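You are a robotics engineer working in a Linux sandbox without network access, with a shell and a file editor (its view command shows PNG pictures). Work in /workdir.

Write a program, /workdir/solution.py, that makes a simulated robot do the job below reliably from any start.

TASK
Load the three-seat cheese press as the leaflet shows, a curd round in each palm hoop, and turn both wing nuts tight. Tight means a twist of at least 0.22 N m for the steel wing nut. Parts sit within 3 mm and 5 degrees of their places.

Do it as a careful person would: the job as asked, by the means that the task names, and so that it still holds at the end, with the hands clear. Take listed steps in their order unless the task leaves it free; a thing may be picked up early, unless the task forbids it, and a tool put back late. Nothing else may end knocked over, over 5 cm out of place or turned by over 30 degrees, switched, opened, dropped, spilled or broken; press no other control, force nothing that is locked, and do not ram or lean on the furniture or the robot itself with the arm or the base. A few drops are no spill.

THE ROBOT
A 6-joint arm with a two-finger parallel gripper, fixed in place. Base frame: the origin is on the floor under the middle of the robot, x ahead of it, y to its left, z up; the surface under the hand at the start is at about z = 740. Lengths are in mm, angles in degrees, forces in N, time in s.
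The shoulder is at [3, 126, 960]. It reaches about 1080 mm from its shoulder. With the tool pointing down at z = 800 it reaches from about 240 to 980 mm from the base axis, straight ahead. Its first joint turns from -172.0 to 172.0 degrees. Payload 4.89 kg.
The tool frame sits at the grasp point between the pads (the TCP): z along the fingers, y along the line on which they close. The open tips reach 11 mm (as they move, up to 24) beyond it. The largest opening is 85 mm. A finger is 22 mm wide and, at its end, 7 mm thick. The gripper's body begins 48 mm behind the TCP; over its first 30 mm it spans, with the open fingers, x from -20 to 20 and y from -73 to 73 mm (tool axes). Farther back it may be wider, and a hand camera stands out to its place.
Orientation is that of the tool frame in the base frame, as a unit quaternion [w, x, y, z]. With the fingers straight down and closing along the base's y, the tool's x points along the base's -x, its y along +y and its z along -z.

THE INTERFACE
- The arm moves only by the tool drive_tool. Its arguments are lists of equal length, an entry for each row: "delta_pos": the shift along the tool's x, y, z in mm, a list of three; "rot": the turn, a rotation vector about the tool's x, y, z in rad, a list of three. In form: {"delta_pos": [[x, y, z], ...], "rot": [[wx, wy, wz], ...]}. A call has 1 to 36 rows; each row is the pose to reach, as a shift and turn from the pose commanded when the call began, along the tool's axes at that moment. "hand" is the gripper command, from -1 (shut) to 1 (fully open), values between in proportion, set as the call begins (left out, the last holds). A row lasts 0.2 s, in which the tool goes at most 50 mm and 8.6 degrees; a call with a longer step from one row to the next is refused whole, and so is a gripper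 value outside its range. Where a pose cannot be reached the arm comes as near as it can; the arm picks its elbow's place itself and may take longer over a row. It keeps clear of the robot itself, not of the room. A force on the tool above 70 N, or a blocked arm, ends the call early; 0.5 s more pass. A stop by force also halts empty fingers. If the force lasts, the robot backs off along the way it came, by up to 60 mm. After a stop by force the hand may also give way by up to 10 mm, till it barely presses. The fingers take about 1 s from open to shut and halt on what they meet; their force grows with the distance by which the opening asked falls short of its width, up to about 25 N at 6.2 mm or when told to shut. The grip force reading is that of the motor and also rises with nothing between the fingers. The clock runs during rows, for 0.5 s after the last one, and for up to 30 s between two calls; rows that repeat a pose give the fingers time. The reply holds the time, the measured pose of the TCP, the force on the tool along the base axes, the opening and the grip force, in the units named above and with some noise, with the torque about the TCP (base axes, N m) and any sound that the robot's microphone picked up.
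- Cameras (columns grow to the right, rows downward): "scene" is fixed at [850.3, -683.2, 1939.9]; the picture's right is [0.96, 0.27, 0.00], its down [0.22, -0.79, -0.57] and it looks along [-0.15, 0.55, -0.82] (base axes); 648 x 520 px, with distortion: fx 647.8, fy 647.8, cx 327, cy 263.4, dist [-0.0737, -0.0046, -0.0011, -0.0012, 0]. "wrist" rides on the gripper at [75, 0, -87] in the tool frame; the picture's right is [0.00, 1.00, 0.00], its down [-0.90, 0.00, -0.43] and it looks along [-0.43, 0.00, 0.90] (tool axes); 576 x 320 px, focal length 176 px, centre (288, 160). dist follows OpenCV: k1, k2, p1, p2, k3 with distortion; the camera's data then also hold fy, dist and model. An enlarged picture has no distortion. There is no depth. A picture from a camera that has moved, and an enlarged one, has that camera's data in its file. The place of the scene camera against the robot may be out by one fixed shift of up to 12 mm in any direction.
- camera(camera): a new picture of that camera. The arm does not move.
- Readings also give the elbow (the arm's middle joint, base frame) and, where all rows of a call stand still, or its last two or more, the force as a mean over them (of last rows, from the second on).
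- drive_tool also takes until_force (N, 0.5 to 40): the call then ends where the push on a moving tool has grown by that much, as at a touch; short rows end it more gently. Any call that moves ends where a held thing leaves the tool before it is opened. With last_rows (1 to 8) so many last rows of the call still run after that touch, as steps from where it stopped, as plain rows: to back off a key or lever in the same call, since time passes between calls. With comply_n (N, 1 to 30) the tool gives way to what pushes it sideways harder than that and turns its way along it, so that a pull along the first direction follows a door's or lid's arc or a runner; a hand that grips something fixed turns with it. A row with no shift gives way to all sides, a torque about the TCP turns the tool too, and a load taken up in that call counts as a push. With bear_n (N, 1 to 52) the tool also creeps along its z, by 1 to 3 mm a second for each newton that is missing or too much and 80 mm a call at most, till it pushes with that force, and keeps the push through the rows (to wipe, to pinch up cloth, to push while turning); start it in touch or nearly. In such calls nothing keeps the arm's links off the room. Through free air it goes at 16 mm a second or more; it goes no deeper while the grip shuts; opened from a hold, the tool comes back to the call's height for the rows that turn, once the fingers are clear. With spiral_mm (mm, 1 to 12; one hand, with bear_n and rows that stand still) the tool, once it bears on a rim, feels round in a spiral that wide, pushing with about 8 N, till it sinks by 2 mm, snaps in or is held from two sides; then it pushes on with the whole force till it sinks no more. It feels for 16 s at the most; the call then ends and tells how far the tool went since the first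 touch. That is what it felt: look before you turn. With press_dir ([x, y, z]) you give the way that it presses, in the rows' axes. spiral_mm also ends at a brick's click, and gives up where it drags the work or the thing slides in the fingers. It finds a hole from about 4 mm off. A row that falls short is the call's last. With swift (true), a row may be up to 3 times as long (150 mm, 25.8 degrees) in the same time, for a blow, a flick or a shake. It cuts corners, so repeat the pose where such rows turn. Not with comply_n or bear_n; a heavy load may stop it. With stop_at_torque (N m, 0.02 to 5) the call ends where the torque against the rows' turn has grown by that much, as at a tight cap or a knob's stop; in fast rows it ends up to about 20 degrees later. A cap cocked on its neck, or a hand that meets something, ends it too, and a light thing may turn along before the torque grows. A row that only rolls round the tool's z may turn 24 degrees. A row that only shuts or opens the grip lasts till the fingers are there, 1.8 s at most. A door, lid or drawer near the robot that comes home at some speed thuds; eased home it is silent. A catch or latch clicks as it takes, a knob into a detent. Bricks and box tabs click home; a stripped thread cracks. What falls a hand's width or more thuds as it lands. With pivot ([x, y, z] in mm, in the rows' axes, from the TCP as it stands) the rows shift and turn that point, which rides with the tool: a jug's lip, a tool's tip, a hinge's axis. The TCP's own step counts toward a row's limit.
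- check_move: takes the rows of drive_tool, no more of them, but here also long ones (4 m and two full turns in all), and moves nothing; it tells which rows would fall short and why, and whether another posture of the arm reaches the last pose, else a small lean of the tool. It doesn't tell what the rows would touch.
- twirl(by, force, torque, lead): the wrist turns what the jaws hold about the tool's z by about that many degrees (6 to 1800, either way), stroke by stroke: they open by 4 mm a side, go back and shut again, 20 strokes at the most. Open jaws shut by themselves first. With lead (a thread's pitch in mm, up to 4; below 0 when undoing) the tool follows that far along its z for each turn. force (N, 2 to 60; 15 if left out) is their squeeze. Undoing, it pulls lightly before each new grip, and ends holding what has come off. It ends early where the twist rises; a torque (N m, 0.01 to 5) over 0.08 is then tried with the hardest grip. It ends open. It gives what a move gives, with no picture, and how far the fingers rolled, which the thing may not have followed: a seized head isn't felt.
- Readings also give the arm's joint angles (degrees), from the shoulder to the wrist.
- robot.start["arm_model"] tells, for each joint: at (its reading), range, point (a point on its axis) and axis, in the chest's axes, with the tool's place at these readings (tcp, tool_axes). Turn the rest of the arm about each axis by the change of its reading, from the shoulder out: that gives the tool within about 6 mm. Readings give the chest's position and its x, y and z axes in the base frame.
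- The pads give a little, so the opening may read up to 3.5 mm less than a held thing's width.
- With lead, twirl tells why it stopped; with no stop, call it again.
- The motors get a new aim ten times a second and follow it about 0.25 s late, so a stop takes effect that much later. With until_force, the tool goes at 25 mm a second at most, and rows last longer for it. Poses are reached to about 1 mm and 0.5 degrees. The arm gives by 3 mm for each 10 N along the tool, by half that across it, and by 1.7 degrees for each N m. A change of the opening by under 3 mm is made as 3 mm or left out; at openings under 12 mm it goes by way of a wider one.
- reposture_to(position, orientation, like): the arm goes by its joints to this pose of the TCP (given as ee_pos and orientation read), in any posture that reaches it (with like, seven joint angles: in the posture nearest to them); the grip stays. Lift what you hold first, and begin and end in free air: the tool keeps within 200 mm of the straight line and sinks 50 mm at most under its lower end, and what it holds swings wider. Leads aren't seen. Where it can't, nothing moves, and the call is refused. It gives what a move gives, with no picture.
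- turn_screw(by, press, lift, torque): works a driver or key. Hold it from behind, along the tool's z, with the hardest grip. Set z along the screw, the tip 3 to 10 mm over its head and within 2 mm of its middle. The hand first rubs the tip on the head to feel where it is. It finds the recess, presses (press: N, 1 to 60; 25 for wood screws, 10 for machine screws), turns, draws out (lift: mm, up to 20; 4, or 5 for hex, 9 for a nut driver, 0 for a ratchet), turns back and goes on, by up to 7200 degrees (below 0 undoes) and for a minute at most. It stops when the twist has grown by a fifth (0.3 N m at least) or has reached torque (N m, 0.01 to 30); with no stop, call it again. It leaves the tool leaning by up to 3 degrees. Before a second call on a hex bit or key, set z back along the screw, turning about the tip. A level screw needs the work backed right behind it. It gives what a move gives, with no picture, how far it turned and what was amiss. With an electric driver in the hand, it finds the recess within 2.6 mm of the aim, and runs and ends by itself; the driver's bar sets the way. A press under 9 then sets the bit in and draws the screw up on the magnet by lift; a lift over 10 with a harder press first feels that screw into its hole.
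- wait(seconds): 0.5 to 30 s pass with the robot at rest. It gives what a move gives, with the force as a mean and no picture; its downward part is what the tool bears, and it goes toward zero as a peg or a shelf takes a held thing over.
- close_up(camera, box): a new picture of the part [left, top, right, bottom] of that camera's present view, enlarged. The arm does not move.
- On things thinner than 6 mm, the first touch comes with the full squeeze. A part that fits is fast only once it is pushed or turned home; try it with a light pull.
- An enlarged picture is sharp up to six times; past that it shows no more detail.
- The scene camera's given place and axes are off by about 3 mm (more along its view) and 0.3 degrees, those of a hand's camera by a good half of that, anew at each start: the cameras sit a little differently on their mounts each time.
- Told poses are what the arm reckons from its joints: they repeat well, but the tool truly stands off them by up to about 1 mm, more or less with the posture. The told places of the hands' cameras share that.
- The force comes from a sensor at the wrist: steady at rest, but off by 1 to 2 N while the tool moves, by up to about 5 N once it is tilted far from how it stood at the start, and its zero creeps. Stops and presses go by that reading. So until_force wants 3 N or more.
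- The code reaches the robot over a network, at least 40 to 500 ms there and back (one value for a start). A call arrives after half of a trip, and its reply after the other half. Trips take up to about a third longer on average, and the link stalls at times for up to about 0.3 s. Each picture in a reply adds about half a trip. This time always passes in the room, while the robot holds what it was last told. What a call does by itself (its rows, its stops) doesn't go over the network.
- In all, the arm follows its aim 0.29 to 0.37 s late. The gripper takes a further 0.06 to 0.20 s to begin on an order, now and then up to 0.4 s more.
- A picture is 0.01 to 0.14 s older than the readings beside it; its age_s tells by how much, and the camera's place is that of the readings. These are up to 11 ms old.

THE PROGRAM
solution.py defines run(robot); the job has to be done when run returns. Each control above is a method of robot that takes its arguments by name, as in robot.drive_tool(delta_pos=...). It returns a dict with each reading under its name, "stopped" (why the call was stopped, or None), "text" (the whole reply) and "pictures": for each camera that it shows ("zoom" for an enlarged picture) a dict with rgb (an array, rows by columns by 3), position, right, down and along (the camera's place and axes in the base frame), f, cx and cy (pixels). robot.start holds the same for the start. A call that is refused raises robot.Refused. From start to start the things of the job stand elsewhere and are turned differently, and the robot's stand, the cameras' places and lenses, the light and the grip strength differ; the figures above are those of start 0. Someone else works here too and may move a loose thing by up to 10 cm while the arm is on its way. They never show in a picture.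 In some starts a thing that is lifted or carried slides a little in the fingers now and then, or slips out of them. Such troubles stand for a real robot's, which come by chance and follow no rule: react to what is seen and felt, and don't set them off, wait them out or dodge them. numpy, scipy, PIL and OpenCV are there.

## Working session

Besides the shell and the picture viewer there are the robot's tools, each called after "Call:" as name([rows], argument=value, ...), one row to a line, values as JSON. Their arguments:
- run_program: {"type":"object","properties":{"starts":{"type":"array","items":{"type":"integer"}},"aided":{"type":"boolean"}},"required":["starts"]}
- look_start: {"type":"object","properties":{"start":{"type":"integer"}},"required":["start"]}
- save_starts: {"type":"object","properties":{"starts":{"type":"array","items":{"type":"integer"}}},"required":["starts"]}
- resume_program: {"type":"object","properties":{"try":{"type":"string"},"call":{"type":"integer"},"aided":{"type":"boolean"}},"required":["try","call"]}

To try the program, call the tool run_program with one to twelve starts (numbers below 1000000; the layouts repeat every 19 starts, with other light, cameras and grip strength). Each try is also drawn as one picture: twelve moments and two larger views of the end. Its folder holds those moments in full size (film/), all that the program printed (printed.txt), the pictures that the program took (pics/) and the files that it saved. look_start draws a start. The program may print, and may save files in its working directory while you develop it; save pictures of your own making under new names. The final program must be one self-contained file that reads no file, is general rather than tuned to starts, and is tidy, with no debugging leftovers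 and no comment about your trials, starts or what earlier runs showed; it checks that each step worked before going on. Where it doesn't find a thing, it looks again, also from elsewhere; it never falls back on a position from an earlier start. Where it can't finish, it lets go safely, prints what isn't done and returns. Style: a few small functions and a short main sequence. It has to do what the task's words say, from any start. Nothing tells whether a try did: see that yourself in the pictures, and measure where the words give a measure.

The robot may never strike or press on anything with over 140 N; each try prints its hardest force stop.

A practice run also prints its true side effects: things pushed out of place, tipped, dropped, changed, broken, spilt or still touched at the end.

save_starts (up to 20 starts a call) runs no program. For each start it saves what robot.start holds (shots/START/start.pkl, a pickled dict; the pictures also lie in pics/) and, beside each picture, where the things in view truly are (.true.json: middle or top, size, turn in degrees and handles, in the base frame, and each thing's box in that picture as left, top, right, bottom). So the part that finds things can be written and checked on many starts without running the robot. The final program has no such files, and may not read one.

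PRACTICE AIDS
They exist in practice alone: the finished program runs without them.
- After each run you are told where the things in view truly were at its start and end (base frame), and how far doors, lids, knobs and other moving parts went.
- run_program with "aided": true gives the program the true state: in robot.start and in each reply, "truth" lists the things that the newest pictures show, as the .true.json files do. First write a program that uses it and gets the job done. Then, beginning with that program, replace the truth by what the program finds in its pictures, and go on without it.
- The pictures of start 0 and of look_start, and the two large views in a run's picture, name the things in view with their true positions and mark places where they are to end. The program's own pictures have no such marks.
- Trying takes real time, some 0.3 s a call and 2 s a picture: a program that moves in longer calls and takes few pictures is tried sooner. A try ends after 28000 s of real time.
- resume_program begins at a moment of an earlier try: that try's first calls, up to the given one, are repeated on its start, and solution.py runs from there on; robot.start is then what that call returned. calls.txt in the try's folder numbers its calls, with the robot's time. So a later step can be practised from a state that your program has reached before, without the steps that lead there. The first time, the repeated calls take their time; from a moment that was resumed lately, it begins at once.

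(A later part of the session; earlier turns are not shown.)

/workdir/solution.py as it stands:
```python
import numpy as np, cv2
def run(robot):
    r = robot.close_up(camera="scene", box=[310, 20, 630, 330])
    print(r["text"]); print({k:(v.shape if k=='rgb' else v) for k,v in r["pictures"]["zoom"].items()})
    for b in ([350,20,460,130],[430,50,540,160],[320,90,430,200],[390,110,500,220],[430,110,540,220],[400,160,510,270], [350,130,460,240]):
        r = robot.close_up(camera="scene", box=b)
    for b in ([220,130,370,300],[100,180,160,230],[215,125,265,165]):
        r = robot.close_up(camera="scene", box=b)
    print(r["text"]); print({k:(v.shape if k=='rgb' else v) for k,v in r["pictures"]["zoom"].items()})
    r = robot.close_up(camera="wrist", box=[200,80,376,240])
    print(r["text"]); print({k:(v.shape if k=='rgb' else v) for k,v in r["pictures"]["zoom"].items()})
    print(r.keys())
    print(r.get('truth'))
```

Call:
run_program(starts=[7], aided=true)

```text
start 7: the program ran to its end; ended at 4 s after 12 calls; force stops 0; side effects: none; picture: runs/002_start7/film.png
truly, at the start (base frame, mm): three-seat press bed middle [514.0, -328.0, 805.0], turned -89.0 degrees; plaited palm hoop middle [325.0, -369.0, 762.0], turned 128.0 degrees; fresh curd round middle [493.0, -30.0, 765.0], turned -149.0 degrees; beech follower middle [361.0, -699.0, 758.0], turned 66.0 degrees; plaited palm hoop middle [636.0, -592.0, 762.0], turned 151.0 degrees; fresh curd round middle [691.0, -95.0, 755.0], turned -6.0 degrees; beech follower middle [565.0, -832.0, 758.0], turned -178.0 degrees; plaited palm hoop middle [532.0, -604.0, 762.0], turned 146.0 degrees; fresh curd round middle [293.0, -42.0, 755.0], turned -94.0 degrees; beech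 follower middle [583.0, -746.0, 758.0], turned -137.0 degrees; dark press beam middle [660.0, -363.0, 750.0], turned -82.0 degrees; brass collar middle [407.0, -340.0, 746.0], turned 80.0 degrees; brass collar middle [360.0, -94.0, 746.0], turned 161.0 degrees; steel wing nut middle [357.0, -28.0, 747.0], turned -82.0 degrees; steel wing nut middle [608.0, -16.0, 747.0], turned 135.0 degrees; press leaflet middle [829.0, -370.0, 873.0], turned -91.0 degrees
truly, at the end (base frame, mm): three-seat press bed middle [514.0, -328.0, 805.0], turned -89.0 degrees; plaited palm hoop middle [325.0, -369.0, 762.0], turned 128.0 degrees; fresh curd round middle [493.0, -30.0, 765.0], turned -149.0 degrees; beech follower middle [361.0, -699.0, 758.0], turned 66.0 degrees; plaited palm hoop middle [636.0, -592.0, 762.0], turned 151.0 degrees; fresh curd round middle [691.0, -95.0, 755.0], turned -6.0 degrees; beech follower middle [565.0, -832.0, 758.0], turned -178.0 degrees; plaited palm hoop middle [532.0, -604.0, 762.0], turned 146.0 degrees; fresh curd round middle [293.0, -42.0, 755.0], turned -94.0 degrees; beech follower middle [583.0, -746.0, 758.0], turned -137.0 degrees; dark press beam middle [660.0, -363.0, 750.0], turned -82.0 degrees; brass collar middle [407.0, -340.0, 746.0], turned 80.0 degrees; brass collar middle [360.0, -94.0, 746.0], turned 161.0 degrees; steel wing nut middle [357.0, -28.0, 747.0], turned -82.0 degrees; steel wing nut middle [608.0, -16.0, 747.0], turned 135.0 degrees; press leaflet middle [829.0, -370.0, 873.0], turned -91.0 degrees
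.0, 'cy': 160.0, 'age_s': 0.091, 'rgb': (320, 576, 3)}
dict_keys(['stopped', 'text', '2.00 times; it has an f, cx and cy of its own', 'truth', 'pictures'])
[{'name': 'three-seat press bed', 'centre': [514.0, -328.0, 805.0], 'size': [304.0, 110.0, 130.0], 'yaw': -89.0, 'tilt': 0, 'foot_top_z': [740.0, 869.0]}, {'name': 'plaited palm hoop', 'centre': [325.0, -369.0, 762.0], 'size': [59.0, 59.0, 44.0], 'yaw': 128.0, 'tilt': 0, 'foot_top_z': [740.0, 784.0]}, {'name': 'fresh curd round', 'centre': [493.0, -30.0, 765.0], 'size': [50.0, 50.0, 30.0], 'yaw': -149.0, 'tilt': 0, 'foot_top_z': [750.0, 780.0]}, {'name': 'beech follower', 'centre': [361.0, -699.0, 758.0], 'size': [51.0, 51.0, 36.0], 'yaw': 66.0, 'tilt': 0, 'foot_top_z': [740.0, 776.0]}, {'name': 'plaited palm hoop', 'centre': [636.0, -592.0, 762.0], 'size': [59.0, 59.0, 44.0], 'yaw': 151.0, 'tilt': 0, 'foot_top_z': [740.0, 784.0]}, {'name': 'fresh curd round', 'centre': [691.0, -95.0, 755.0], 'size': [50.0, 50.0, 30.0], 'yaw': -6.0, 'tilt': 0, 'foot_top_z': [740.0, 770.0]}, {'name': 'beech follower', 'centre': [565.0, -832.0, 758.0], 'size': [51.0, 51.0, 36.0], 'yaw': -178.0, 'tilt': 0, 'foot_top_z': [740.0, 776.0]}, {'name': 'plaited palm hoop', 'centre': [532.0, -604.0, 762.0], 'size': [59.0, 59.0, 44.0], 'yaw': 146.0, 'tilt': 0, 'foot_top_z': [740.0, 784.0]}, {'name': 'fresh curd round', 'centre': [293.0, -42.0, 755.0], 'size': [50.0, 50.0, 30.0], 'yaw': -94.0, 'tilt': 0, 'foot_top_z': [740.0, 770.0]}, {'name': 'beech follower', 'centre': [583.0, -746.0, 758.0], 'size': [51.0, 51.0, 36.0], 'yaw': -137.0, 'tilt': 0, 'foot_top_z': [740.0, 776.0]}, {'name': 'dark press beam', 'centre': [660.0, -363.0, 750.0], 'size': [300.0, 32.0, 20.0], 'yaw': -82.0, 'tilt': 0, 'foot_top_z': [740.0, 760.0]}, {'name': 'brass collar',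 'centre': [407.0, -340.0, 746.0], 'size': [26.0, 26.0, 12.0], 'yaw': 80.0, 'tilt': 0, 'foot_top_z': [740.0, 752.0]}, {'name': 'brass collar', 'centre': [360.0, -94.0, 746.0], 'size': [26.0, 26.0, 12.0], 'yaw': 161.0, 'tilt': 0, 'foot_top_z': [740.0, 752.0]}, {'name': 'steel wing nut', 'centre': [357.0, -28.0, 747.0], 'size': [46.0, 20.0, 25.0], 'yaw': -82.0, 'tilt': 103, 'foot_top_z': [735.0, 760.0]}, {'name': 'steel wing nut', 'centre': [608.0, -16.0, 747.0], 'size': [46.0, 20.0, 25.0], 'yaw': 135.0, 'tilt': 103, 'foot_top_z': [735.0, 760.0]}, {'name': 'press leaflet', 'centre': [829.0, -370.0, 873.0], 'size': [420.0, 193.0, 265.0], 'yaw': -91.0, 'tilt': 0, 'foot_top_z': [740.0, 1005.0]}]
```

```bash
cd /workdir && ls -R runs/002_start7 | head -60; head -c 3000 runs/002_start7/printed.txt; cat runs/002_start7/calls.txt
```

```text
runs/002_start7:
calls.txt
film
film.png
pics
printed.txt
solution.py

runs/002_start7/film:
00_0s.png
01_0s.png
02_0s.png
03_0s.png
04_0s.png
05_0s.png
06_4s.png
07_4s.png
08_4s.png
09_4s.png
10_4s.png
11_4s.png

runs/002_start7/pics:
000_scene.json
000_scene.png
000_wrist.json
000_wrist.png
001_zoom.json
001_zoom.png
002_zoom.json
002_zoom.png
003_zoom.json
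003_zoom.png
004_zoom.json
004_zoom.png
005_zoom.json
005_zoom.png
006_zoom.json
006_zoom.png
007_zoom.json
007_zoom.png
008_zoom.json
008_zoom.png
009_zoom.json
009_zoom.png
010_zoom.json
010_zoom.png
011_zoom.json
011_zoom.png
012_zoom.json
012_zoom.png
1.62 times; it has an f, cx and cy of its own
{'position': array([  53.7, -981.2, 1572.9]), 'right': array([ 0.7503, -0.6611,  0.    ]), 'down': array([-0.4952, -0.5619, -0.6626]), 'along': array([ 0.4381,  0.4971, -0.749 ]), 'f': 954.4, 'cx': 89.5, 'cy': 408.8, 'age_s': 0.115, 'rgb': (520, 648, 3)}
12.81 times; it has an f, cx and cy of its own
{'position': array([  53.7, -981.2, 1572.9]), 'right': array([ 0.7503, -0.6611,  0.    ]), 'down': array([-0.4952, -0.5619, -0.6626]), 'along': array([ 0.4381,  0.4971, -0.749 ]), 'f': 7539.1, 'cx': 1443.0, 'cy': 1781.7, 'age_s': 0.097, 'rgb': (520, 648, 3)}
2.00 times; it has an f, cx and cy of its own
{'position': array([ 380.9, -374.5, 1154.3]), 'right': array([ 3.e-04,  1.e+00, -1.e-03]), 'down': array([9.027e-01, 1.000e-04, 4.303e-01]), 'along': array([ 0.4303, -0.001 , -0.9027]), 'f': 352.4, 'cx': 288.0, 'cy': 160.0, 'age_s': 0.091, 'rgb': (320, 576, 3)}
dict_keys(['stopped', 'text', '2.00 times; it has an f, cx and cy of its own', 'truth', 'pictures'])
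[{'name': 'three-seat press bed', 'centre': [514.0, -328.0, 805.0], 'size': [304.0, 110.0, 130.0], 'yaw': -89.0, 'tilt': 0, 'foot_top_z': [740.0, 869.0]}, {'name': 'plaited palm hoop', 'centre': [325.0, -369.0, 762.0], 'size': [59.0, 59.0, 44.0], 'yaw': 128.0, 'tilt': 0, 'foot_top_z': [740.0, 784.0]}, {'name': 'fresh curd round', 'centre': [493.0, -30.0, 765.0], 'size': [50.0, 50.0, 30.0], 'yaw': -149.0, 'tilt': 0, 'foot_top_z': [750.0, 780.0]}, {'name': 'beech follower', 'centre': [361.0, -699.0, 758.0], 'size': [51.0, 51.0, 36.0], 'yaw': 66.0, 'tilt': 0, 'foot_top_z': [740.0, 776.0]}, {'name': 'plaited palm hoop', 'centre': [636.0, -592.0, 762.0], 'size': [59.0, 59.0, 44.0], 'yaw': 151.0, 'tilt': 0, 'foot_top_z': [740.0, 784.0]}, {'name': 'fresh curd round', 'centre': [691.0, -95.0, 755.0], 'size': [50.0, 50.0, 30.0], 'yaw': -6.0, 'tilt': 0, 'foot_top_z': [740.0, 770.0]}, {'name': 'beech follower', 'centre': [565.0, -832.0, 758.0], 'size': [51.0, 51.0, 36.0], 'yaw': -178.0, 'tilt': 0, 'foot_top_z': [740.0, 776.0]}, {'name': 'plaited palm hoop', 'centre': [532.0, -604.0, 762.0], 'size': [59.0, 59.0, 44.0], 'yaw': 146.0, 'tilt': 0, 'foot_top_z': [740.0, 784.0]}, {'name': 'fresh curd round', 'centre': [293.0, -42.0, 755.0], 'size': [50.0, 50.0, 30.0], 'yaw': -94.0, 'tilt': 0, 'foot_top_z': [740.0, 770.0]}, {'name': 'beech follower', 'centre': [583.0, -746.0, 758.0], 'size': [51.0, 51.0, 36.0], 'yaw': -137.0, 'tilt': 0, 'foot_top_z': [740.0, 776.0]}, {'name': 'dark press beam', 'centre': [660.0, -363.0, 750.0], 'size': [300.0, 32.0, 20.0], 'yaw': -82.0, 'tilt': 0, 'foot_top_z': [740.0, 760.0]}, {'name': 'brass collar', 'centre': [407.0, -340.0, 746.0], 'size': [26.0, 26.0, 12.0], 'yaw': 80.0, 'tilt': 0, 'foot_top_z': [740.0, 752.0]}, {'name': 'brass collar', 'centre': [360.0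, -94.0, 746.0], 'size': [26.0, 26.0, 12.0], 'yaw': 161.0, 'tilt': 0, 'foot_top_z': [740.0, 752.0]}, {'name': 'steel wing nut', 'centre': [357.0, -28.0, 747.0], 'size': [46.0, 20.0,1 0.2 s close_up
2 0.5 s close_up
3 0.8 s close_up
4 1.2 s close_up
5 1.6 s close_up
6 1.9 s close_up
7 2.3 s close_up
8 2.6 s close_up
9 2.9 s close_up
10 3.3 s close_up
11 3.6 s close_up
12 4.0 s close_up
```

View /workdir/runs/002_start7/pics/001_zoom.png

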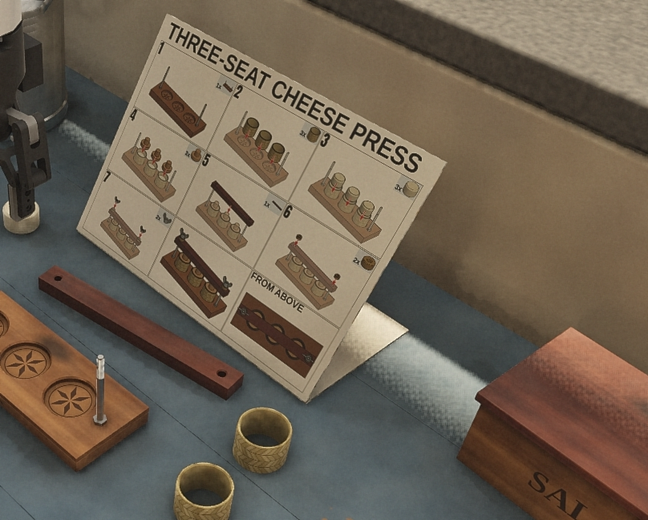

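```bash
cd /workdir && cat > mont.py <<'EOF'
import sys,cv2,numpy as np
def mont(files,out,cols=3,scale=1.0,label=True):
    ims=[cv2.imread(f) if isinstance(f,str) else f for f in files]
    H=max(i.shape[0] for i in ims);W=max(i.shape[1] for i in ims)
    rows=(len(ims)+cols-1)//cols
    M=np.zeros((rows*H,cols*W,3),np.uint8)
    for k,i in enumerate(ims):
        i=i.copy()
        if label and isinstance(files[k],str): cv2.putText(i,files[k].split('/')[-1][:-4],(4,14),0,0.5,(0,255,255),1)
        M[k//cols*H:k//cols*H+i.shape[0],k%cols*W:k%cols*W+i.shape[1]]=i
    if scale!=1: M=cv2.resize(M,None,fx=scale,fy=scale,interpolation=cv2.INTER_AREA if scale<1 else cv2.INTER_CUBIC)
    cv2.imwrite(out,M)
if __name__=='__main__':
    mont(sys.argv[4:],sys.argv[1],int(sys.argv[2]),float(sys.argv[3]))
EOF
python3 mont.py tmp/a.png 3 1 runs/002_start7/pics/00[2-7]_zoom.png; python3 mont.py tmp/b.png 3 1 runs/002_start7/pics/00[89]_zoom.png runs/002_start7/pics/01?_zoom.png
```

```text
(no output)
```

View /workdir/tmp/a.png

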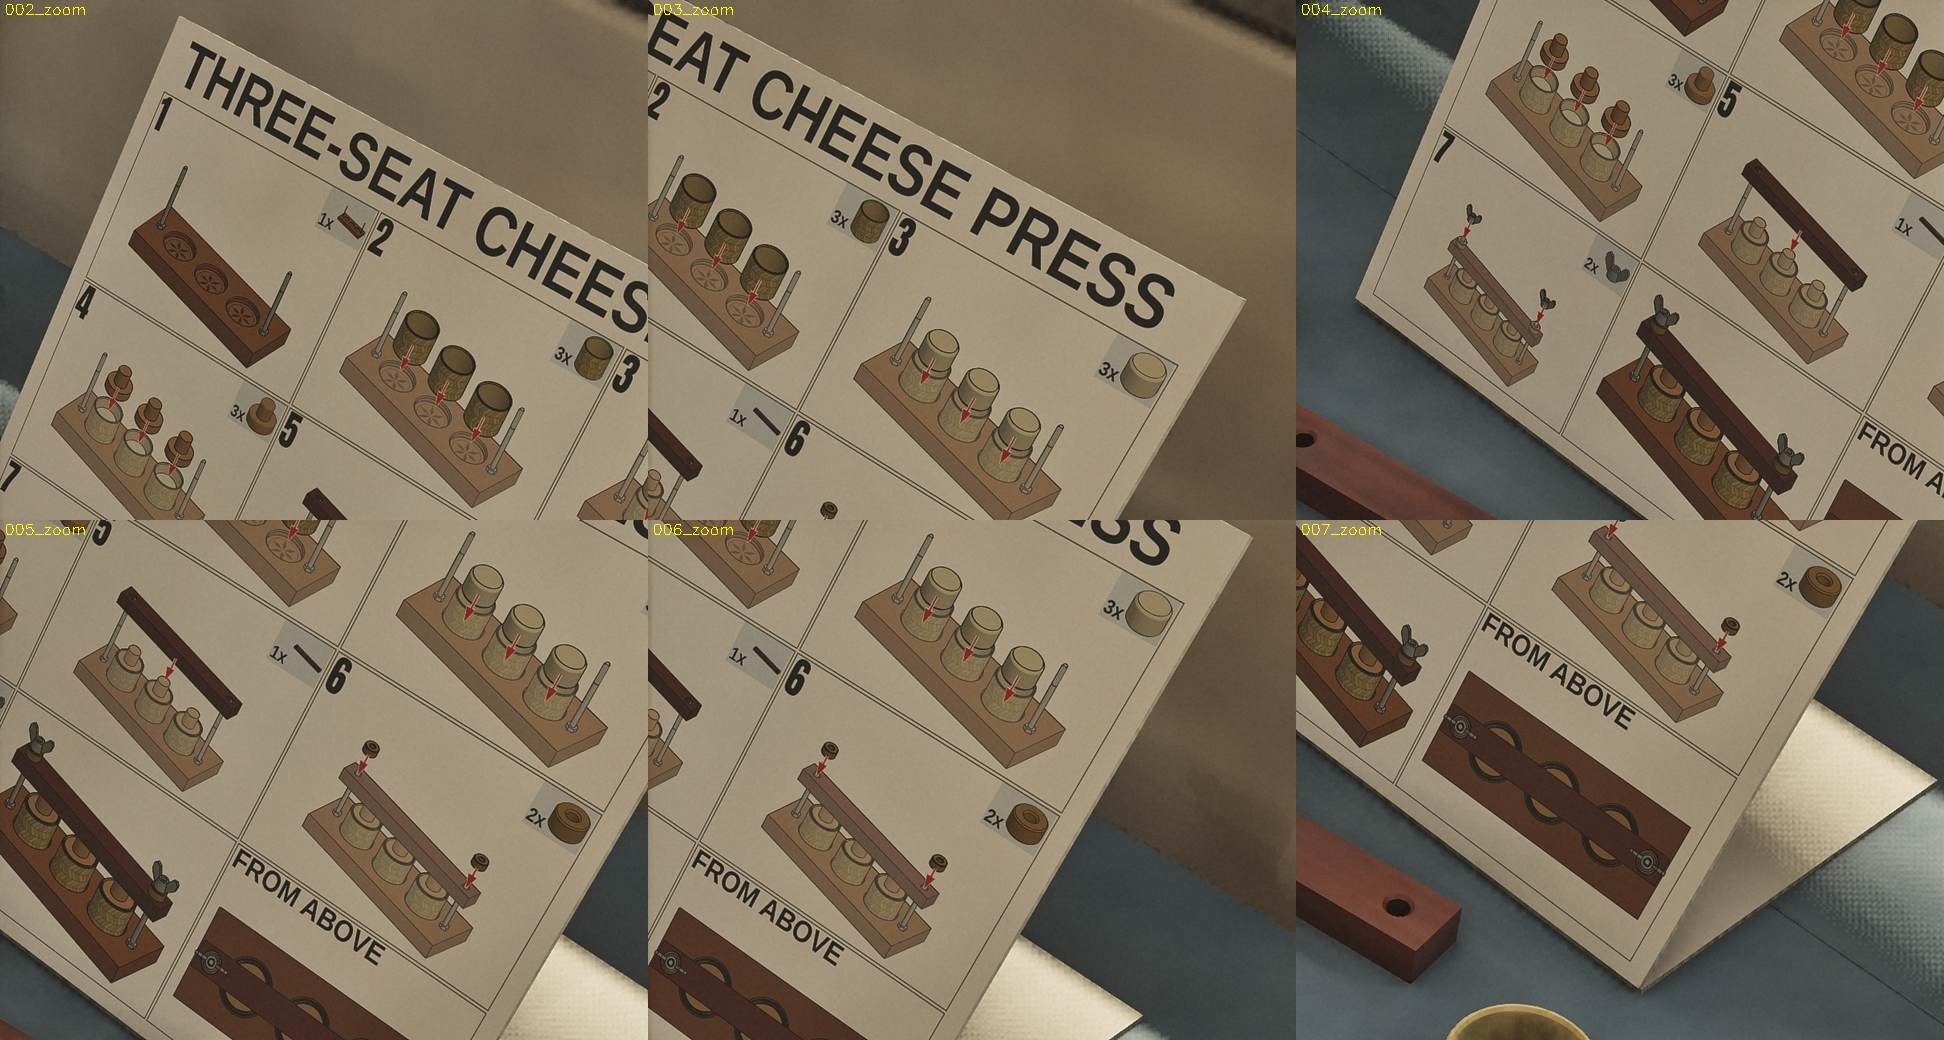

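View /workdir/tmp/b.png

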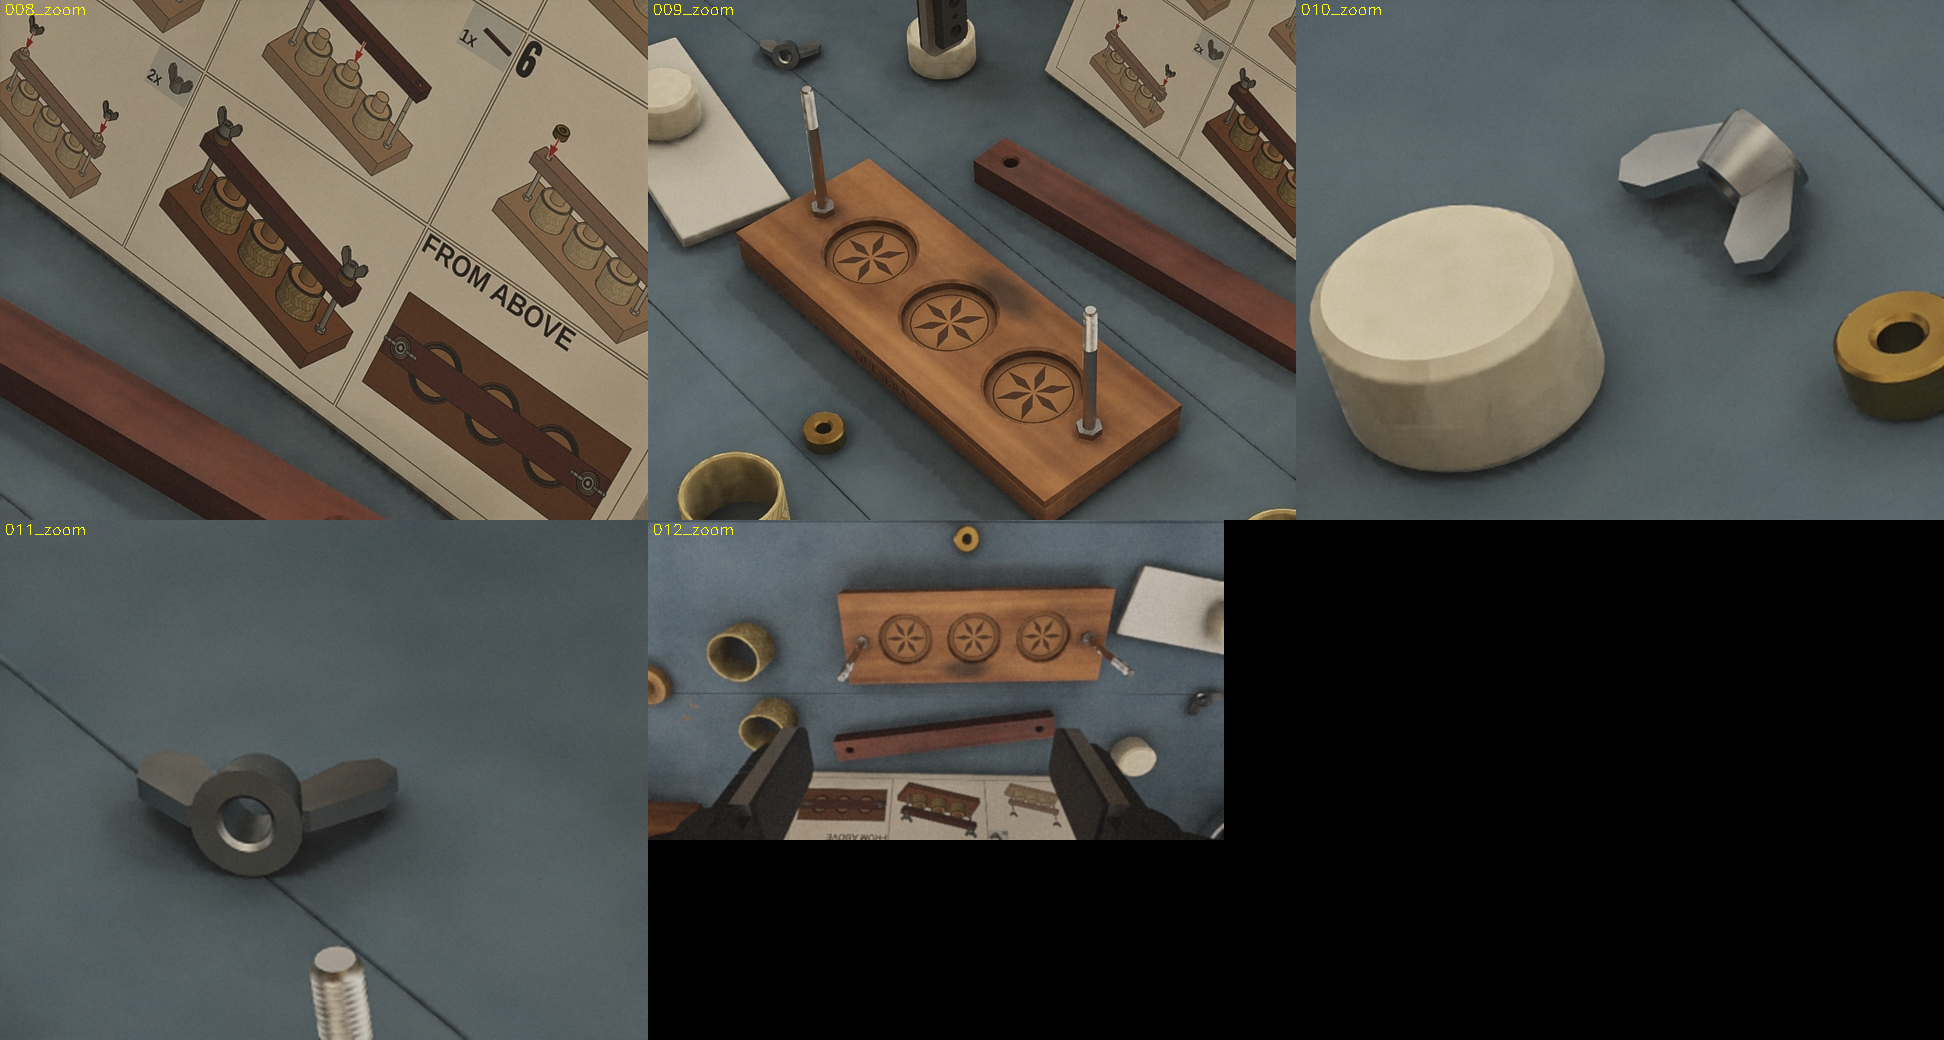

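View /workdir/runs/002_start7/film.png

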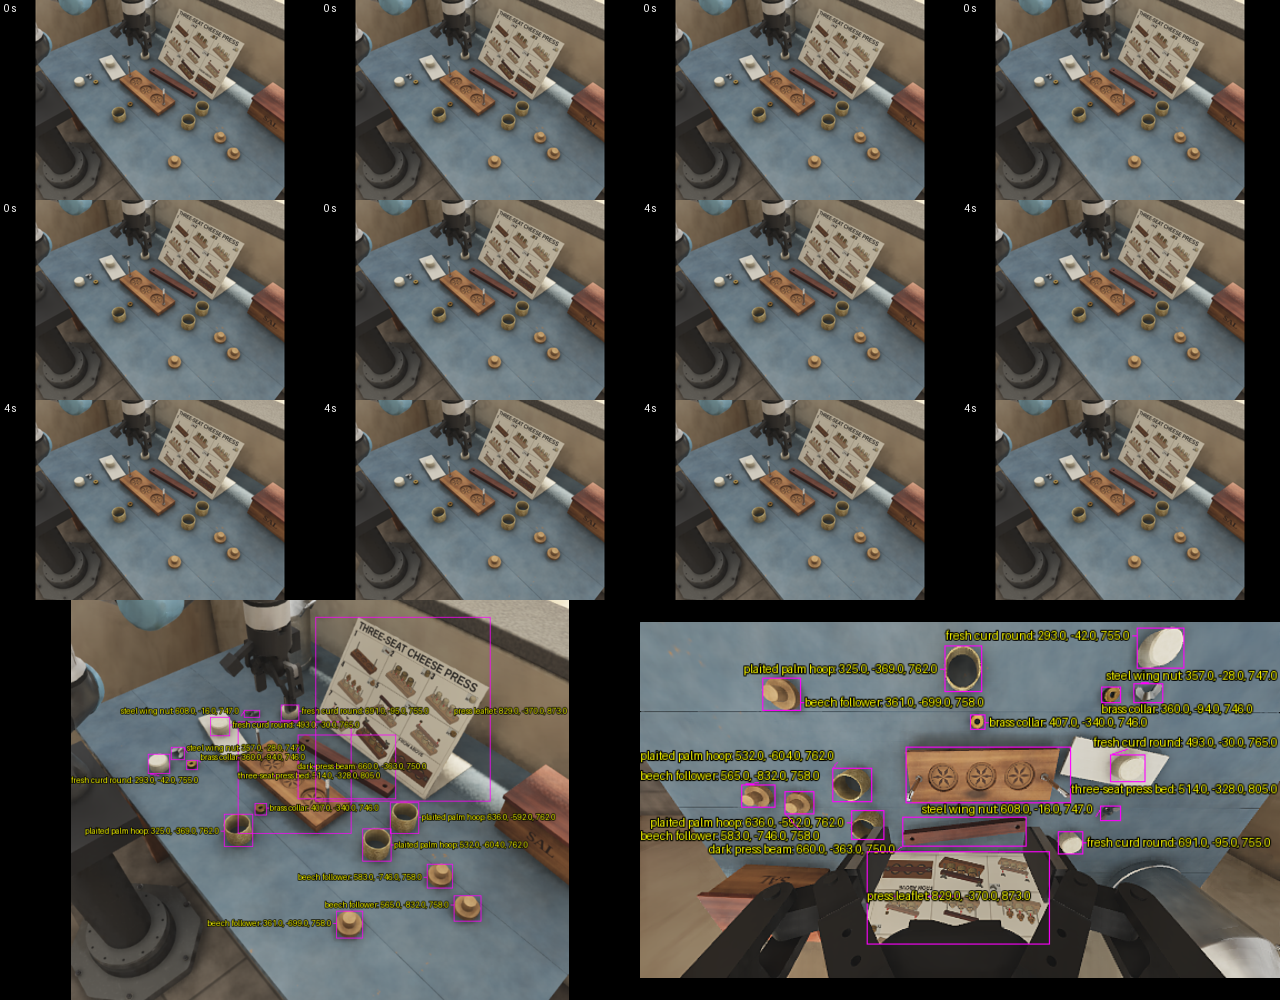

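Call:
look_start(start=1)

```text
time_s: 0.0
ee_pos: [531.7, -144.2, 1056.8]
orientation: [0.0, 0.0, 1.0, -0.001]
wrist_force: [0.0, 0.0, 0.0]
wrist_torque: [0.0, 0.0, 0.0]
grip_width: 85.1
grip_force: 0.1
joint angles: [-32.8, -1.1, 0.0, 103.8, 102.8, 90.0, -32.7]
elbow: [57.1, 10.2, 1385.1]
chest position: [-0.2, 0.1, 959.9]
chest axes: [[1.0, 0.0, 0.0], [0.0, 1.0, 0.0], [0.0, 0.0, 1.0]]
pictures: runs/003_start1/pics/000_scene.png, runs/003_start1/pics/000_wrist.png
```

```bash
cd /workdir && cat > lib0.py <<'EOF'
import numpy as np, cv2, time, pickle
from scipy.spatial.transform import Rotation as Rot
np.set_printoptions(precision=2, suppress=True, linewidth=160)
DOWN = np.diag([-1., 1., -1.])
def Rz(d): return Rot.from_euler('z', d, degrees=True).as_matrix()
def Ry(d): return Rot.from_euler('y', d, degrees=True).as_matrix()
def att(yaw, tilt=0): return Rz(yaw) @ DOWN @ Ry(-tilt)
def pose_of(r):
    w,x,y,z = r['orientation']
    return np.array(r['ee_pos'],float), Rot.from_quat([x,y,z,w]).as_matrix()
class Arm:
    def __init__(s, robot):
        s.robot=robot; s.r=robot.start; s.p,s.R=pose_of(s.r); s.log=[]
    def rows(s,p,R,step=45,turn=8):
        d=s.R.T@(np.array(p,float)-s.p); w=Rot.from_matrix(s.R.T@R).as_rotvec()
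        n=max(1,int(np.ceil(max(np.linalg.norm(d)/step,np.degrees(np.linalg.norm(w))/turn))))
        return [(d*k/n).tolist() for k in range(1,n+1)],[(w*k/n).tolist() for k in range(1,n+1)]
    def go(s,p,R=None,step=45,turn=8,hold=0,tag='',**kw):
        R=s.R if R is None else R
        d,w=s.rows(p,R,step,turn); d+=[d[-1]]*hold; w+=[w[-1]]*hold
        t=time.time()
        r=s.r=s.robot.drive_tool(delta_pos=d,rot=w,**kw)
        s.p,s.R=np.array(p,float),R
        s.show(tag,time.time()-t)
        if r['stopped']: s.p,s.R=pose_of(r)
        return r
    def show(s,tag='',dt=0):
        r=s.r; mp,mR=pose_of(r)
        print(f"{tag} t={r['time_s']} p={mp} e={mp-s.p} eR={np.degrees(Rot.from_matrix(mR@s.R.T).as_rotvec())} F={r['wrist_force']} T={r['wrist_torque']} w={r['grip_width']} gf={r['grip_force']} q={r['joint angles']} stop={r['stopped']} pics={list(r.get('pictures',{}))} real={dt:.1f}")
    def hand(s,width,hold=2,tag='hand'):
        return s.go(s.p,s.R,hold=hold,hand=width/42.5-1,tag=tag)
    def cam(s,name):
        return s.robot.camera(camera=name)['pictures'][name]
    def zoom(s,cam,pic,P,half):
        uv=project(pic,np.array(P,float)); z=(np.array(P)-pic['position'])@pic['along']; h=half*pic['f']/z
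        H,W=pic['rgb'].shape[:2]
        box=[max(0,uv[0]-h),max(0,uv[1]-h),min(W,uv[0]+h),min(H,uv[1]+h)]
        t=time.time()
        r=s.robot.close_up(camera=cam,box=[int(round(b)) for b in box])
        print('zoom',cam,np.round(box),r['text'][:12],round(time.time()-t,1))
        return r['pictures']['zoom']
def project(c,P):
    d=P-c['position']; z=d@c['along']; x=d@c['right']/z; y=d@c['down']/z
    if 'dist' in c:
        k1,k2,p1,p2,k3=c['dist']; r2=x*x+y*y; g=1+k1*r2+k2*r2**2+k3*r2**3
        x,y=x*g+2*p1*x*y+p2*(r2+2*x*x), y*g+p1*(r2+2*y*y)+2*p2*x*y
    return np.stack([c['cx']+c['f']*x,c['cy']+c.get('fy',c['f'])*y],-1)
EOF
cat > e1.py <<'EOF'
def run(robot):
    a=Arm(robot); sc=robot.start['pictures']['scene']
    r=a.go([514,-328,960],att(0),tag='bed')
    print(r['text']); print(r.keys())
    a.go(a.p,tag='same')
    a.go(a.p+[0.3,0,0],tag='+.3x')
    a.go(a.p+[0,0.3,0],tag='+.3y')
    a.go(a.p+[0,0,0.3],tag='+.3z')
    w=a.cam('wrist')
    a.zoom('wrist',w,[514,-328,770],90)
    a.zoom('wrist',w,[514,-405,770],45)
    a.zoom('wrist',w,[516,-454,830],60)
    for wd in (85,50,20,0):
        a.hand(wd,hold=4); w=a.cam('wrist'); a.zoom('scene',sc,a.p+[0,0,30],90)
    a.hand(85,hold=4)
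    a.go(a.p,att(-130),tag='yaw'); a.zoom('scene',sc,a.p+[0,0,50],130)
    a.go(a.p,att(-40),tag='yaw'); a.zoom('scene',sc,a.p+[0,0,50],130)
    for P in ([1000,0,780],[1050,0,780],[300,0,780],[260,0,780],[230,0,780],[0,260,780]):
        d,w=a.rows(P,att(0),200,30)
        t=time.time(); r=robot.check_move(delta_pos=d,rot=w); print(P,r,time.time()-t)
EOF
cat lib0.py e1.py > solution.py
```

```text
(no output)
```

Call:
run_program(starts=[7], aided=true)

```text
start 7: the program ran to its end; ended at 31 s after 32 calls; force stops 0; side effects: none; picture: runs/004_start7/film.png
truly, at the start (base frame, mm): three-seat press bed middle [514.0, -328.0, 805.0], turned -89.0 degrees; plaited palm hoop middle [325.0, -369.0, 762.0], turned 128.0 degrees; fresh curd round middle [493.0, -30.0, 765.0], turned -149.0 degrees; beech follower middle [361.0, -699.0, 758.0], turned 66.0 degrees; plaited palm hoop middle [636.0, -592.0, 762.0], turned 151.0 degrees; fresh curd round middle [691.0, -95.0, 755.0], turned -6.0 degrees; beech follower middle [565.0, -832.0, 758.0], turned -178.0 degrees; plaited palm hoop middle [532.0, -604.0, 762.0], turned 146.0 degrees; fresh curd round middle [293.0, -42.0, 755.0], turned -94.0 degrees; beech follower middle [583.0, -746.0, 758.0], turned -137.0 degrees; dark press beam middle [660.0, -363.0, 750.0], turned -82.0 degrees; brass collar middle [407.0, -340.0, 746.0], turned 80.0 degrees; brass collar middle [360.0, -94.0, 746.0], turned 161.0 degrees; steel wing nut middle [357.0, -28.0, 747.0], turned -82.0 degrees; steel wing nut middle [608.0, -16.0, 747.0], turned 135.0 degrees; press leaflet middle [829.0, -370.0, 873.0], turned -91.0 degrees
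truly, at the end (base frame, mm): three-seat press bed middle [514.0, -328.0, 805.0], turned -89.0 degrees; plaited palm hoop middle [325.0, -369.0, 762.0], turned 128.0 degrees; fresh curd round middle [493.0, -30.0, 765.0], turned -149.0 degrees; beech follower middle [361.0, -699.0, 758.0], turned 66.0 degrees; plaited palm hoop middle [636.0, -592.0, 762.0], turned 151.0 degrees; fresh curd round middle [691.0, -95.0, 755.0], turned -6.0 degrees; beech follower middle [565.0, -832.0, 758.0], turned -178.0 degrees; plaited palm hoop middle [532.0, -604.0, 762.0], turned 146.0 degrees; fresh curd round middle [293.0, -42.0, 755.0], turned -94.0 degrees; beech follower middle [583.0, -746.0, 758.0], turned -137.0 degrees; dark press beam middle [660.0, -363.0, 750.0], turned -82.0 degrees; brass collar middle [407.0, -340.0, 746.0], turned 80.0 degrees; brass collar middle [360.0, -94.0, 746.0], turned 161.0 degrees; steel wing nut middle [357.0, -28.0, 747.0], turned -82.0 degrees; steel wing nut middle [608.0, -16.0, 747.0], turned 135.0 degrees; press leaflet middle [829.0, -370.0, 873.0], turned -91.0 degrees
ches the last pose from here; it does with the tool turned by [-15.0, 0.0, 0.0] degrees about the base axes)", 'truth': [{'name': 'three-seat press bed', 'centre': [514.0, -328.0, 805.0], 'size': [304.0, 110.0, 130.0], 'yaw': -89.0, 'tilt': 0, 'foot_top_z': [740.0, 869.0]}, {'name': 'plaited palm hoop', 'centre': [325.0, -369.0, 762.0], 'size': [59.0, 59.0, 44.0], 'yaw': 128.0, 'tilt': 0, 'foot_top_z': [740.0, 784.0]}, {'name': 'fresh curd round', 'centre': [493.0, -30.0, 765.0], 'size': [50.0, 50.0, 30.0], 'yaw': -149.0, 'tilt': 0, 'foot_top_z': [750.0, 780.0]}, {'name': 'beech follower', 'centre': [361.0, -699.0, 758.0], 'size': [51.0, 51.0, 36.0], 'yaw': 66.0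, 'tilt': 0, 'foot_top_z': [740.0, 776.0]}, {'name': 'plaited palm hoop', 'centre': [636.0, -592.0, 762.0], 'size': [59.0, 59.0, 44.0], 'yaw': 151.0, 'tilt': 0, 'foot_top_z': [740.0, 784.0]}, {'name': 'fresh curd round', 'centre': [691.0, -95.0, 755.0], 'size': [50.0, 50.0, 30.0], 'yaw': -6.0, 'tilt': 0, 'foot_top_z': [740.0, 770.0]}, {'name': 'beech follower', 'centre': [565.0, -832.0, 758.0], 'size': [51.0, 51.0, 36.0], 'yaw': -178.0, 'tilt': 0, 'foot_top_z': [740.0, 776.0]}, {'name': 'plaited palm hoop', 'centre': [532.0, -604.0, 762.0], 'size': [59.0, 59.0, 44.0], 'yaw': 146.0, 'tilt': 0, 'foot_top_z': [740.0, 784.0]}, {'name': 'fresh curd round', 'centre': [293.0, -42.0, 755.0], 'size': [50.0, 50.0, 30.0], 'yaw': -94.0, 'tilt': 0, 'foot_top_z': [740.0, 770.0]}, {'name': 'beech follower', 'centre': [583.0, -746.0, 758.0], 'size': [51.0, 51.0, 36.0], 'yaw': -137.0, 'tilt': 0, 'foot_top_z': [740.0, 776.0]}, {'name': 'dark press beam', 'centre': [660.0, -363.0, 750.0], 'size': [300.0, 32.0, 20.0], 'yaw': -82.0, 'tilt': 0, 'foot_top_z': [740.0, 760.0]}, {'name': 'brass collar', 'centre': [407.0, -340.0, 746.0], 'size': [26.0, 26.0, 12.0], 'yaw': 80.0, 'tilt': 0, 'foot_top_z': [740.0, 752.0]}, {'name': 'brass collar', 'centre': [360.0, -94.0, 746.0], 'size': [26.0, 26.0, 12.0], 'yaw': 161.0, 'tilt': 0, 'foot_top_z': [740.0, 752.0]}, {'name': 'steel wing nut', 'centre': [357.0, -28.0, 747.0], 'size': [46.0, 20.0, 25.0], 'yaw': -82.0, 'tilt': 103, 'foot_top_z': [735.0, 760.0]}, {'name': 'steel wing nut', 'centre': [608.0, -16.0, 747.0], 'size': [46.0, 20.0, 25.0], 'yaw': 135.0, 'tilt': 103, 'foot_top_z': [735.0, 760.0]}, {'name': 'press leaflet', 'centre': [829.0, -370.0, 873.0], 'size': [420.0, 193.0, 265.0], 'yaw': -91.0, 'tilt': 0, 'foot_top_z': [740.0, 1005.0]}], 'pictures':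 {}} 0.2802901268005371
```

```bash
cd /workdir; R=$(ls -d runs/* | tail -1); cat $R/printed.txt | cut -c1-600; ls $R/pics | grep png | tr '\n' ' '
```

```text
bed t=1.4 p=[ 514.1 -327.6  959.8] e=[ 0.1  0.4 -0.2] eR=[0.   0.11 0.  ] F=[0.3, -0.6, 0.5] T=[0.07, 0.03, 0.0] w=85.3 gf=0.0 q=[-49.6, 12.5, 0.0, 103.7, 116.1, 90.1, -49.6] stop=None pics=[] real=1.0
time_s: 1.4
ee_pos: [514.1, -327.6, 959.8]
orientation: [-0.001, 0.0, 1.0, 0.0]
wrist_force: [0.3, -0.6, 0.5]
wrist_torque: [0.07, 0.03, 0.0]
grip_width: 85.3
grip_force: 0.0
joint angles: [-49.6, 12.5, 0.0, 103.7, 116.1, 90.1, -49.6]
elbow: [124.9, -66.1, 1375.1]
joints allow a turn about the tool's z of: [220.0, -120.0]
chest position: [0.1, 0.0, 960.0]
chest axes: [[1.0, 0.0, 0.0], [0.0, 1.0, 0.0], [0.0, 0.0, 1.0]]
dict_keys(['stopped', 'text', 'time_s', 'ee_pos', 'orientation', 'wrist_force', 'wrist_torque', 'grip_width', 'grip_force', 'joint angles', 'elbow', "joints allow a turn about the tool's z of", 'chest position', 'chest axes', 'truth', 'pictures'])
same t=2.6 p=[ 513.8 -328.   960.3] e=[-0.2  0.   0.3] eR=[0. 0. 0.] F=[0.1, -0.6, 0.0] T=[0.08, 0.02, 0.0] w=85.3 gf=0.1 q=[-49.7, 12.5, 0.0, 103.7, 116.2, 90.0, -49.7] stop=None pics=[] real=0.8
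+.3x t=3.6 p=[ 513.8 -328.   960.2] e=[-0.5  0.   0.2] eR=[0. 0. 0.] F=[-0.2, -0.5, 0.2] T=[0.07, -0.03, 0.0] w=85.3 gf=0.0 q=[-49.7, 12.5, 0.0, 103.7, 116.2, 90.0, -49.7] stop=None pics=[] real=0.7
+.3y t=4.7 p=[ 513.8 -328.   960.3] e=[-0.5 -0.3  0.3] eR=[0. 0. 0.] F=[-0.2, -0.6, 0.2] T=[0.07, -0.02, 0.0] w=85.3 gf=0.0 q=[-49.7, 12.5, 0.0, 103.7, 116.2, 90.0, -49.7] stop=None pics=[] real=0.9
+.3z t=5.7 p=[ 513.8 -328.   960.3] e=[-0.5 -0.3  0. ] eR=[0. 0. 0.] F=[-0.4, -0.2, 0.1] T=[0.02, -0.05, 0.0] w=85.3 gf=0.1 q=[-49.7, 12.5, 0.0, 103.7, 116.2, 90.0, -49.7] stop=None pics=[] real=0.7
zoom wrist [232.  72. 344. 184.] 2.86 times;  0.6
zoom wrist [212. 100. 268. 156.] 5.71 times;  0.6
zoom wrist [146.  96. 237. 188.] 3.48 times;  0.5
hand t=8.9 p=[ 513.8 -328.   960.2] e=[-0.5 -0.3 -0.1] eR=[0. 0. 0.] F=[0.0, -0.9, 0.5] T=[0.12, 0.0, 0.0] w=85.3 gf=0.0 q=[-49.7, 12.5, 0.0, 103.7, 116.2, 90.0, -49.7] stop=None pics=[] real=1.4
zoom scene [219.  81. 329. 191.] 4.66 times;  0.8
hand t=12.0 p=[ 513.8 -328.   960.2] e=[-0.5 -0.3 -0.1] eR=[0. 0. 0.] F=[-0.1, -0.4, 0.2] T=[0.04, -0.01, 0.0] w=50.3 gf=0.0 q=[-49.7, 12.5, 0.0, 103.7, 116.2, 90.0, -49.7] stop=None pics=[] real=1.7
zoom scene [219.  81. 329. 191.] 4.66 times;  0.8
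hand t=14.9 p=[ 513.8 -328.   960.2] e=[-0.5 -0.3 -0.1] eR=[0. 0. 0.] F=[-0.2, -0.7, 0.3] T=[0.08, -0.03, 0.0] w=20.4 gf=0.1 q=[-49.7, 12.5, 0.0, 103.7, 116.2, 90.0, -49.7] stop=None pics=[] real=1.5
zoom scene [219.  81. 329. 191.] 4.66 times;  0.8
hand t=17.9 p=[ 513.8 -327.9  960.2] e=[-0.5 -0.2 -0.1] eR=[0. 0. 0.] F=[-0.2, -0.3, 0.0] T=[0.04, -0.02, 0.0] w=0.0 gf=32.8 q=[-49.7, 12.5, 0.0, 103.7, 116.2, 90.0, -49.7] stop=None pics=[] real=1.7
zoom scene [219.  81. 329. 191.] 4.66 times;  0.8
hand t=21.6 p=[ 513.8 -328.   960.3] e=[-0.5 -0.3  0. ] eR=[0. 0. 0.] F=[-0.1, -0.2, 0.4] T=[0.02, -0.01, 0.0] w=85.3 gf=0.0 q=[-49.7, 12.5, 0.0, 103.7, 116.2, 90.0, -49.7] stop=None pics=[] real=2.1
yaw t=25.8 p=[ 513.8 -328.   960.2] e=[-0.5 -0.3 -0.1] eR=[0.1  0.05 0.05] F=[-0.3, 0.0, 0.6] T=[-0.01, -0.01, 0.0] w=85.3 gf=0.0 q=[-49.7, 12.5, 0.0, 103.6, 116.0, 90.0, 80.3] stop=None pics=[] real=2.8
zoom scene [193.  45. 354. 206.] 3.17 times;  1.0
yaw t=29.4 p=[ 514.  -327.7  960.2] e=[-0.3  0.  -0.1] eR=[-0.11  0.04  0.12] F=[-0.2, -0.6, -0.2] T=[0.08, -0.02, -0.01] w=85.3 gf=0.1 q=[-49.6, 12.4, 0.0, 103.7, 116.2, 90.1, -9.7] stop=None pics=[] real=2.3
zoom scene [193.  45. 354. 206.] 3.17 times;  0.7
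[1000, 0, 780] {'stopped': None, 'text': 'would fall short: row 4 (row 4: joint 3 at its end (1 is at the shoulder); short by 19.0 mm and 1.0 degrees; no clear posture reaches the last pose from here; it does with the tool turned by [21.0, -21.0, 0.0] degrees about the base axes)', 'would fall short': 'row 4 (row 4: joint 3 at its end (1 is at the shoulder); short by 19.0 mm and 1.0 degrees; no clear posture reaches the last pose from here; it does with the tool turned by [21.0, -21.0, 0.0] degrees about the base axes)', 'truth': [{'name': 'three-seat press bed', 'centre': [514.0, -328.0, 805.
[1050, 0, 780] {'stopped': None, 'text': 'would fall short: row 4 (row 4: joint 3 at its end (1 is at the shoulder); short by 83.0 mm and 5.0 degrees; no clear posture reaches the last pose from here)', 'would fall short': 'row 4 (row 4: joint 3 at its end (1 is at the shoulder); short by 83.0 mm and 5.0 degrees; no clear posture reaches the last pose from here)', 'truth': [{'name': 'three-seat press bed', 'centre': [514.0, -328.0, 805.0], 'size': [304.0, 110.0, 130.0], 'yaw': -89.0, 'tilt': 0, 'foot_top_z': [740.0, 869.0]}, {'name': 'plaited palm hoop', 'centre': [325.0, -369.0, 762.0], 'size
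[300, 0, 780] {'stopped': None, 'text': "would fall short: row 3 (row 3: the arm would meet the robot's body; short by 45.0 mm and 4.0 degrees; no clear posture reaches the last pose from here; it does with the tool turned by [-11.0, 11.0, 0.0] degrees about the base axes)", 'would fall short': "row 3 (row 3: the arm would meet the robot's body; short by 45.0 mm and 4.0 degrees; no clear posture reaches the last pose from here; it does with the tool turned by [-11.0, 11.0, 0.0] degrees about the base axes)", 'truth': [{'name': 'three-seat press bed', 'centre': [514.0, -328.0, 805.0], 'size': [
[260, 0, 780] {'stopped': None, 'text': "would fall short: row 3 (row 3: the arm would meet the robot's body; short by 86.0 mm and 8.0 degrees; another posture of the arm reaches the last pose)", 'would fall short': "row 3 (row 3: the arm would meet the robot's body; short by 86.0 mm and 8.0 degrees; another posture of the arm reaches the last pose)", 'truth': [{'name': 'three-seat press bed', 'centre': [514.0, -328.0, 805.0], 'size': [304.0, 110.0, 130.0], 'yaw': -89.0, 'tilt': 0, 'foot_top_z': [740.0, 869.0]}, {'name': 'plaited palm hoop', 'centre': [325.0, -369.0, 762.0], 'size': [59.0, 59.
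[230, 0, 780] {'stopped': None, 'text': "would fall short: row 3 (row 3: the arm would meet the robot's body; short by 113.0 mm and 10.0 degrees; no clear posture reaches the last pose from here; it does with the tool turned by [-11.0, 11.0, 0.0] degrees about the base axes)", 'would fall short': "row 3 (row 3: the arm would meet the robot's body; short by 113.0 mm and 10.0 degrees; no clear posture reaches the last pose from here; it does with the tool turned by [-11.0, 11.0, 0.0] degrees about the base axes)", 'truth': [{'name': 'three-seat press bed', 'centre': [514.0, -328.0, 805.0], 'size
[0, 260, 780] {'stopped': None, 'text': "would fall short: row 3, 4, 5 (row 3: the arm would meet the robot's body; short by 96.0 mm and 5.0 degrees; no clear posture reaches the last pose from here; it does with the tool turned by [-15.0, 0.0, 0.0] degrees about the base axes)", 'would fall short': "row 3, 4, 5 (row 3: the arm would meet the robot's body; short by 96.0 mm and 5.0 degrees; no clear posture reaches the last pose from here; it does with the tool turned by [-15.0, 0.0, 0.0] degrees about the base axes)", 'truth': [{'name': 'three-seat press bed', 'centre': [514.0, -328.0, 805.0],
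000_scene.png 000_wrist.png 007_wrist.png 008_zoom.png 009_zoom.png 010_zoom.png 012_wrist.png 013_zoom.png 016_wrist.png 017_zoom.png 019_wrist.png 020_zoom.png 023_wrist.png 024_zoom.png 028_zoom.png 030_zoom.png 
```

```bash
cd /workdir && R=runs/004_start7/pics; python3 mont.py tmp/a.png 3 1 $R/007_wrist.png $R/008_zoom.png $R/009_zoom.png $R/010_zoom.png $R/016_wrist.png $R/019_wrist.png;  python3 mont.py tmp/b.png 3 1 $R/013_zoom.png $R/017_zoom.png $R/020_zoom.png $R/024_zoom.png $R/028_zoom.png $R/030_zoom.png
```

```text
(no output)
```

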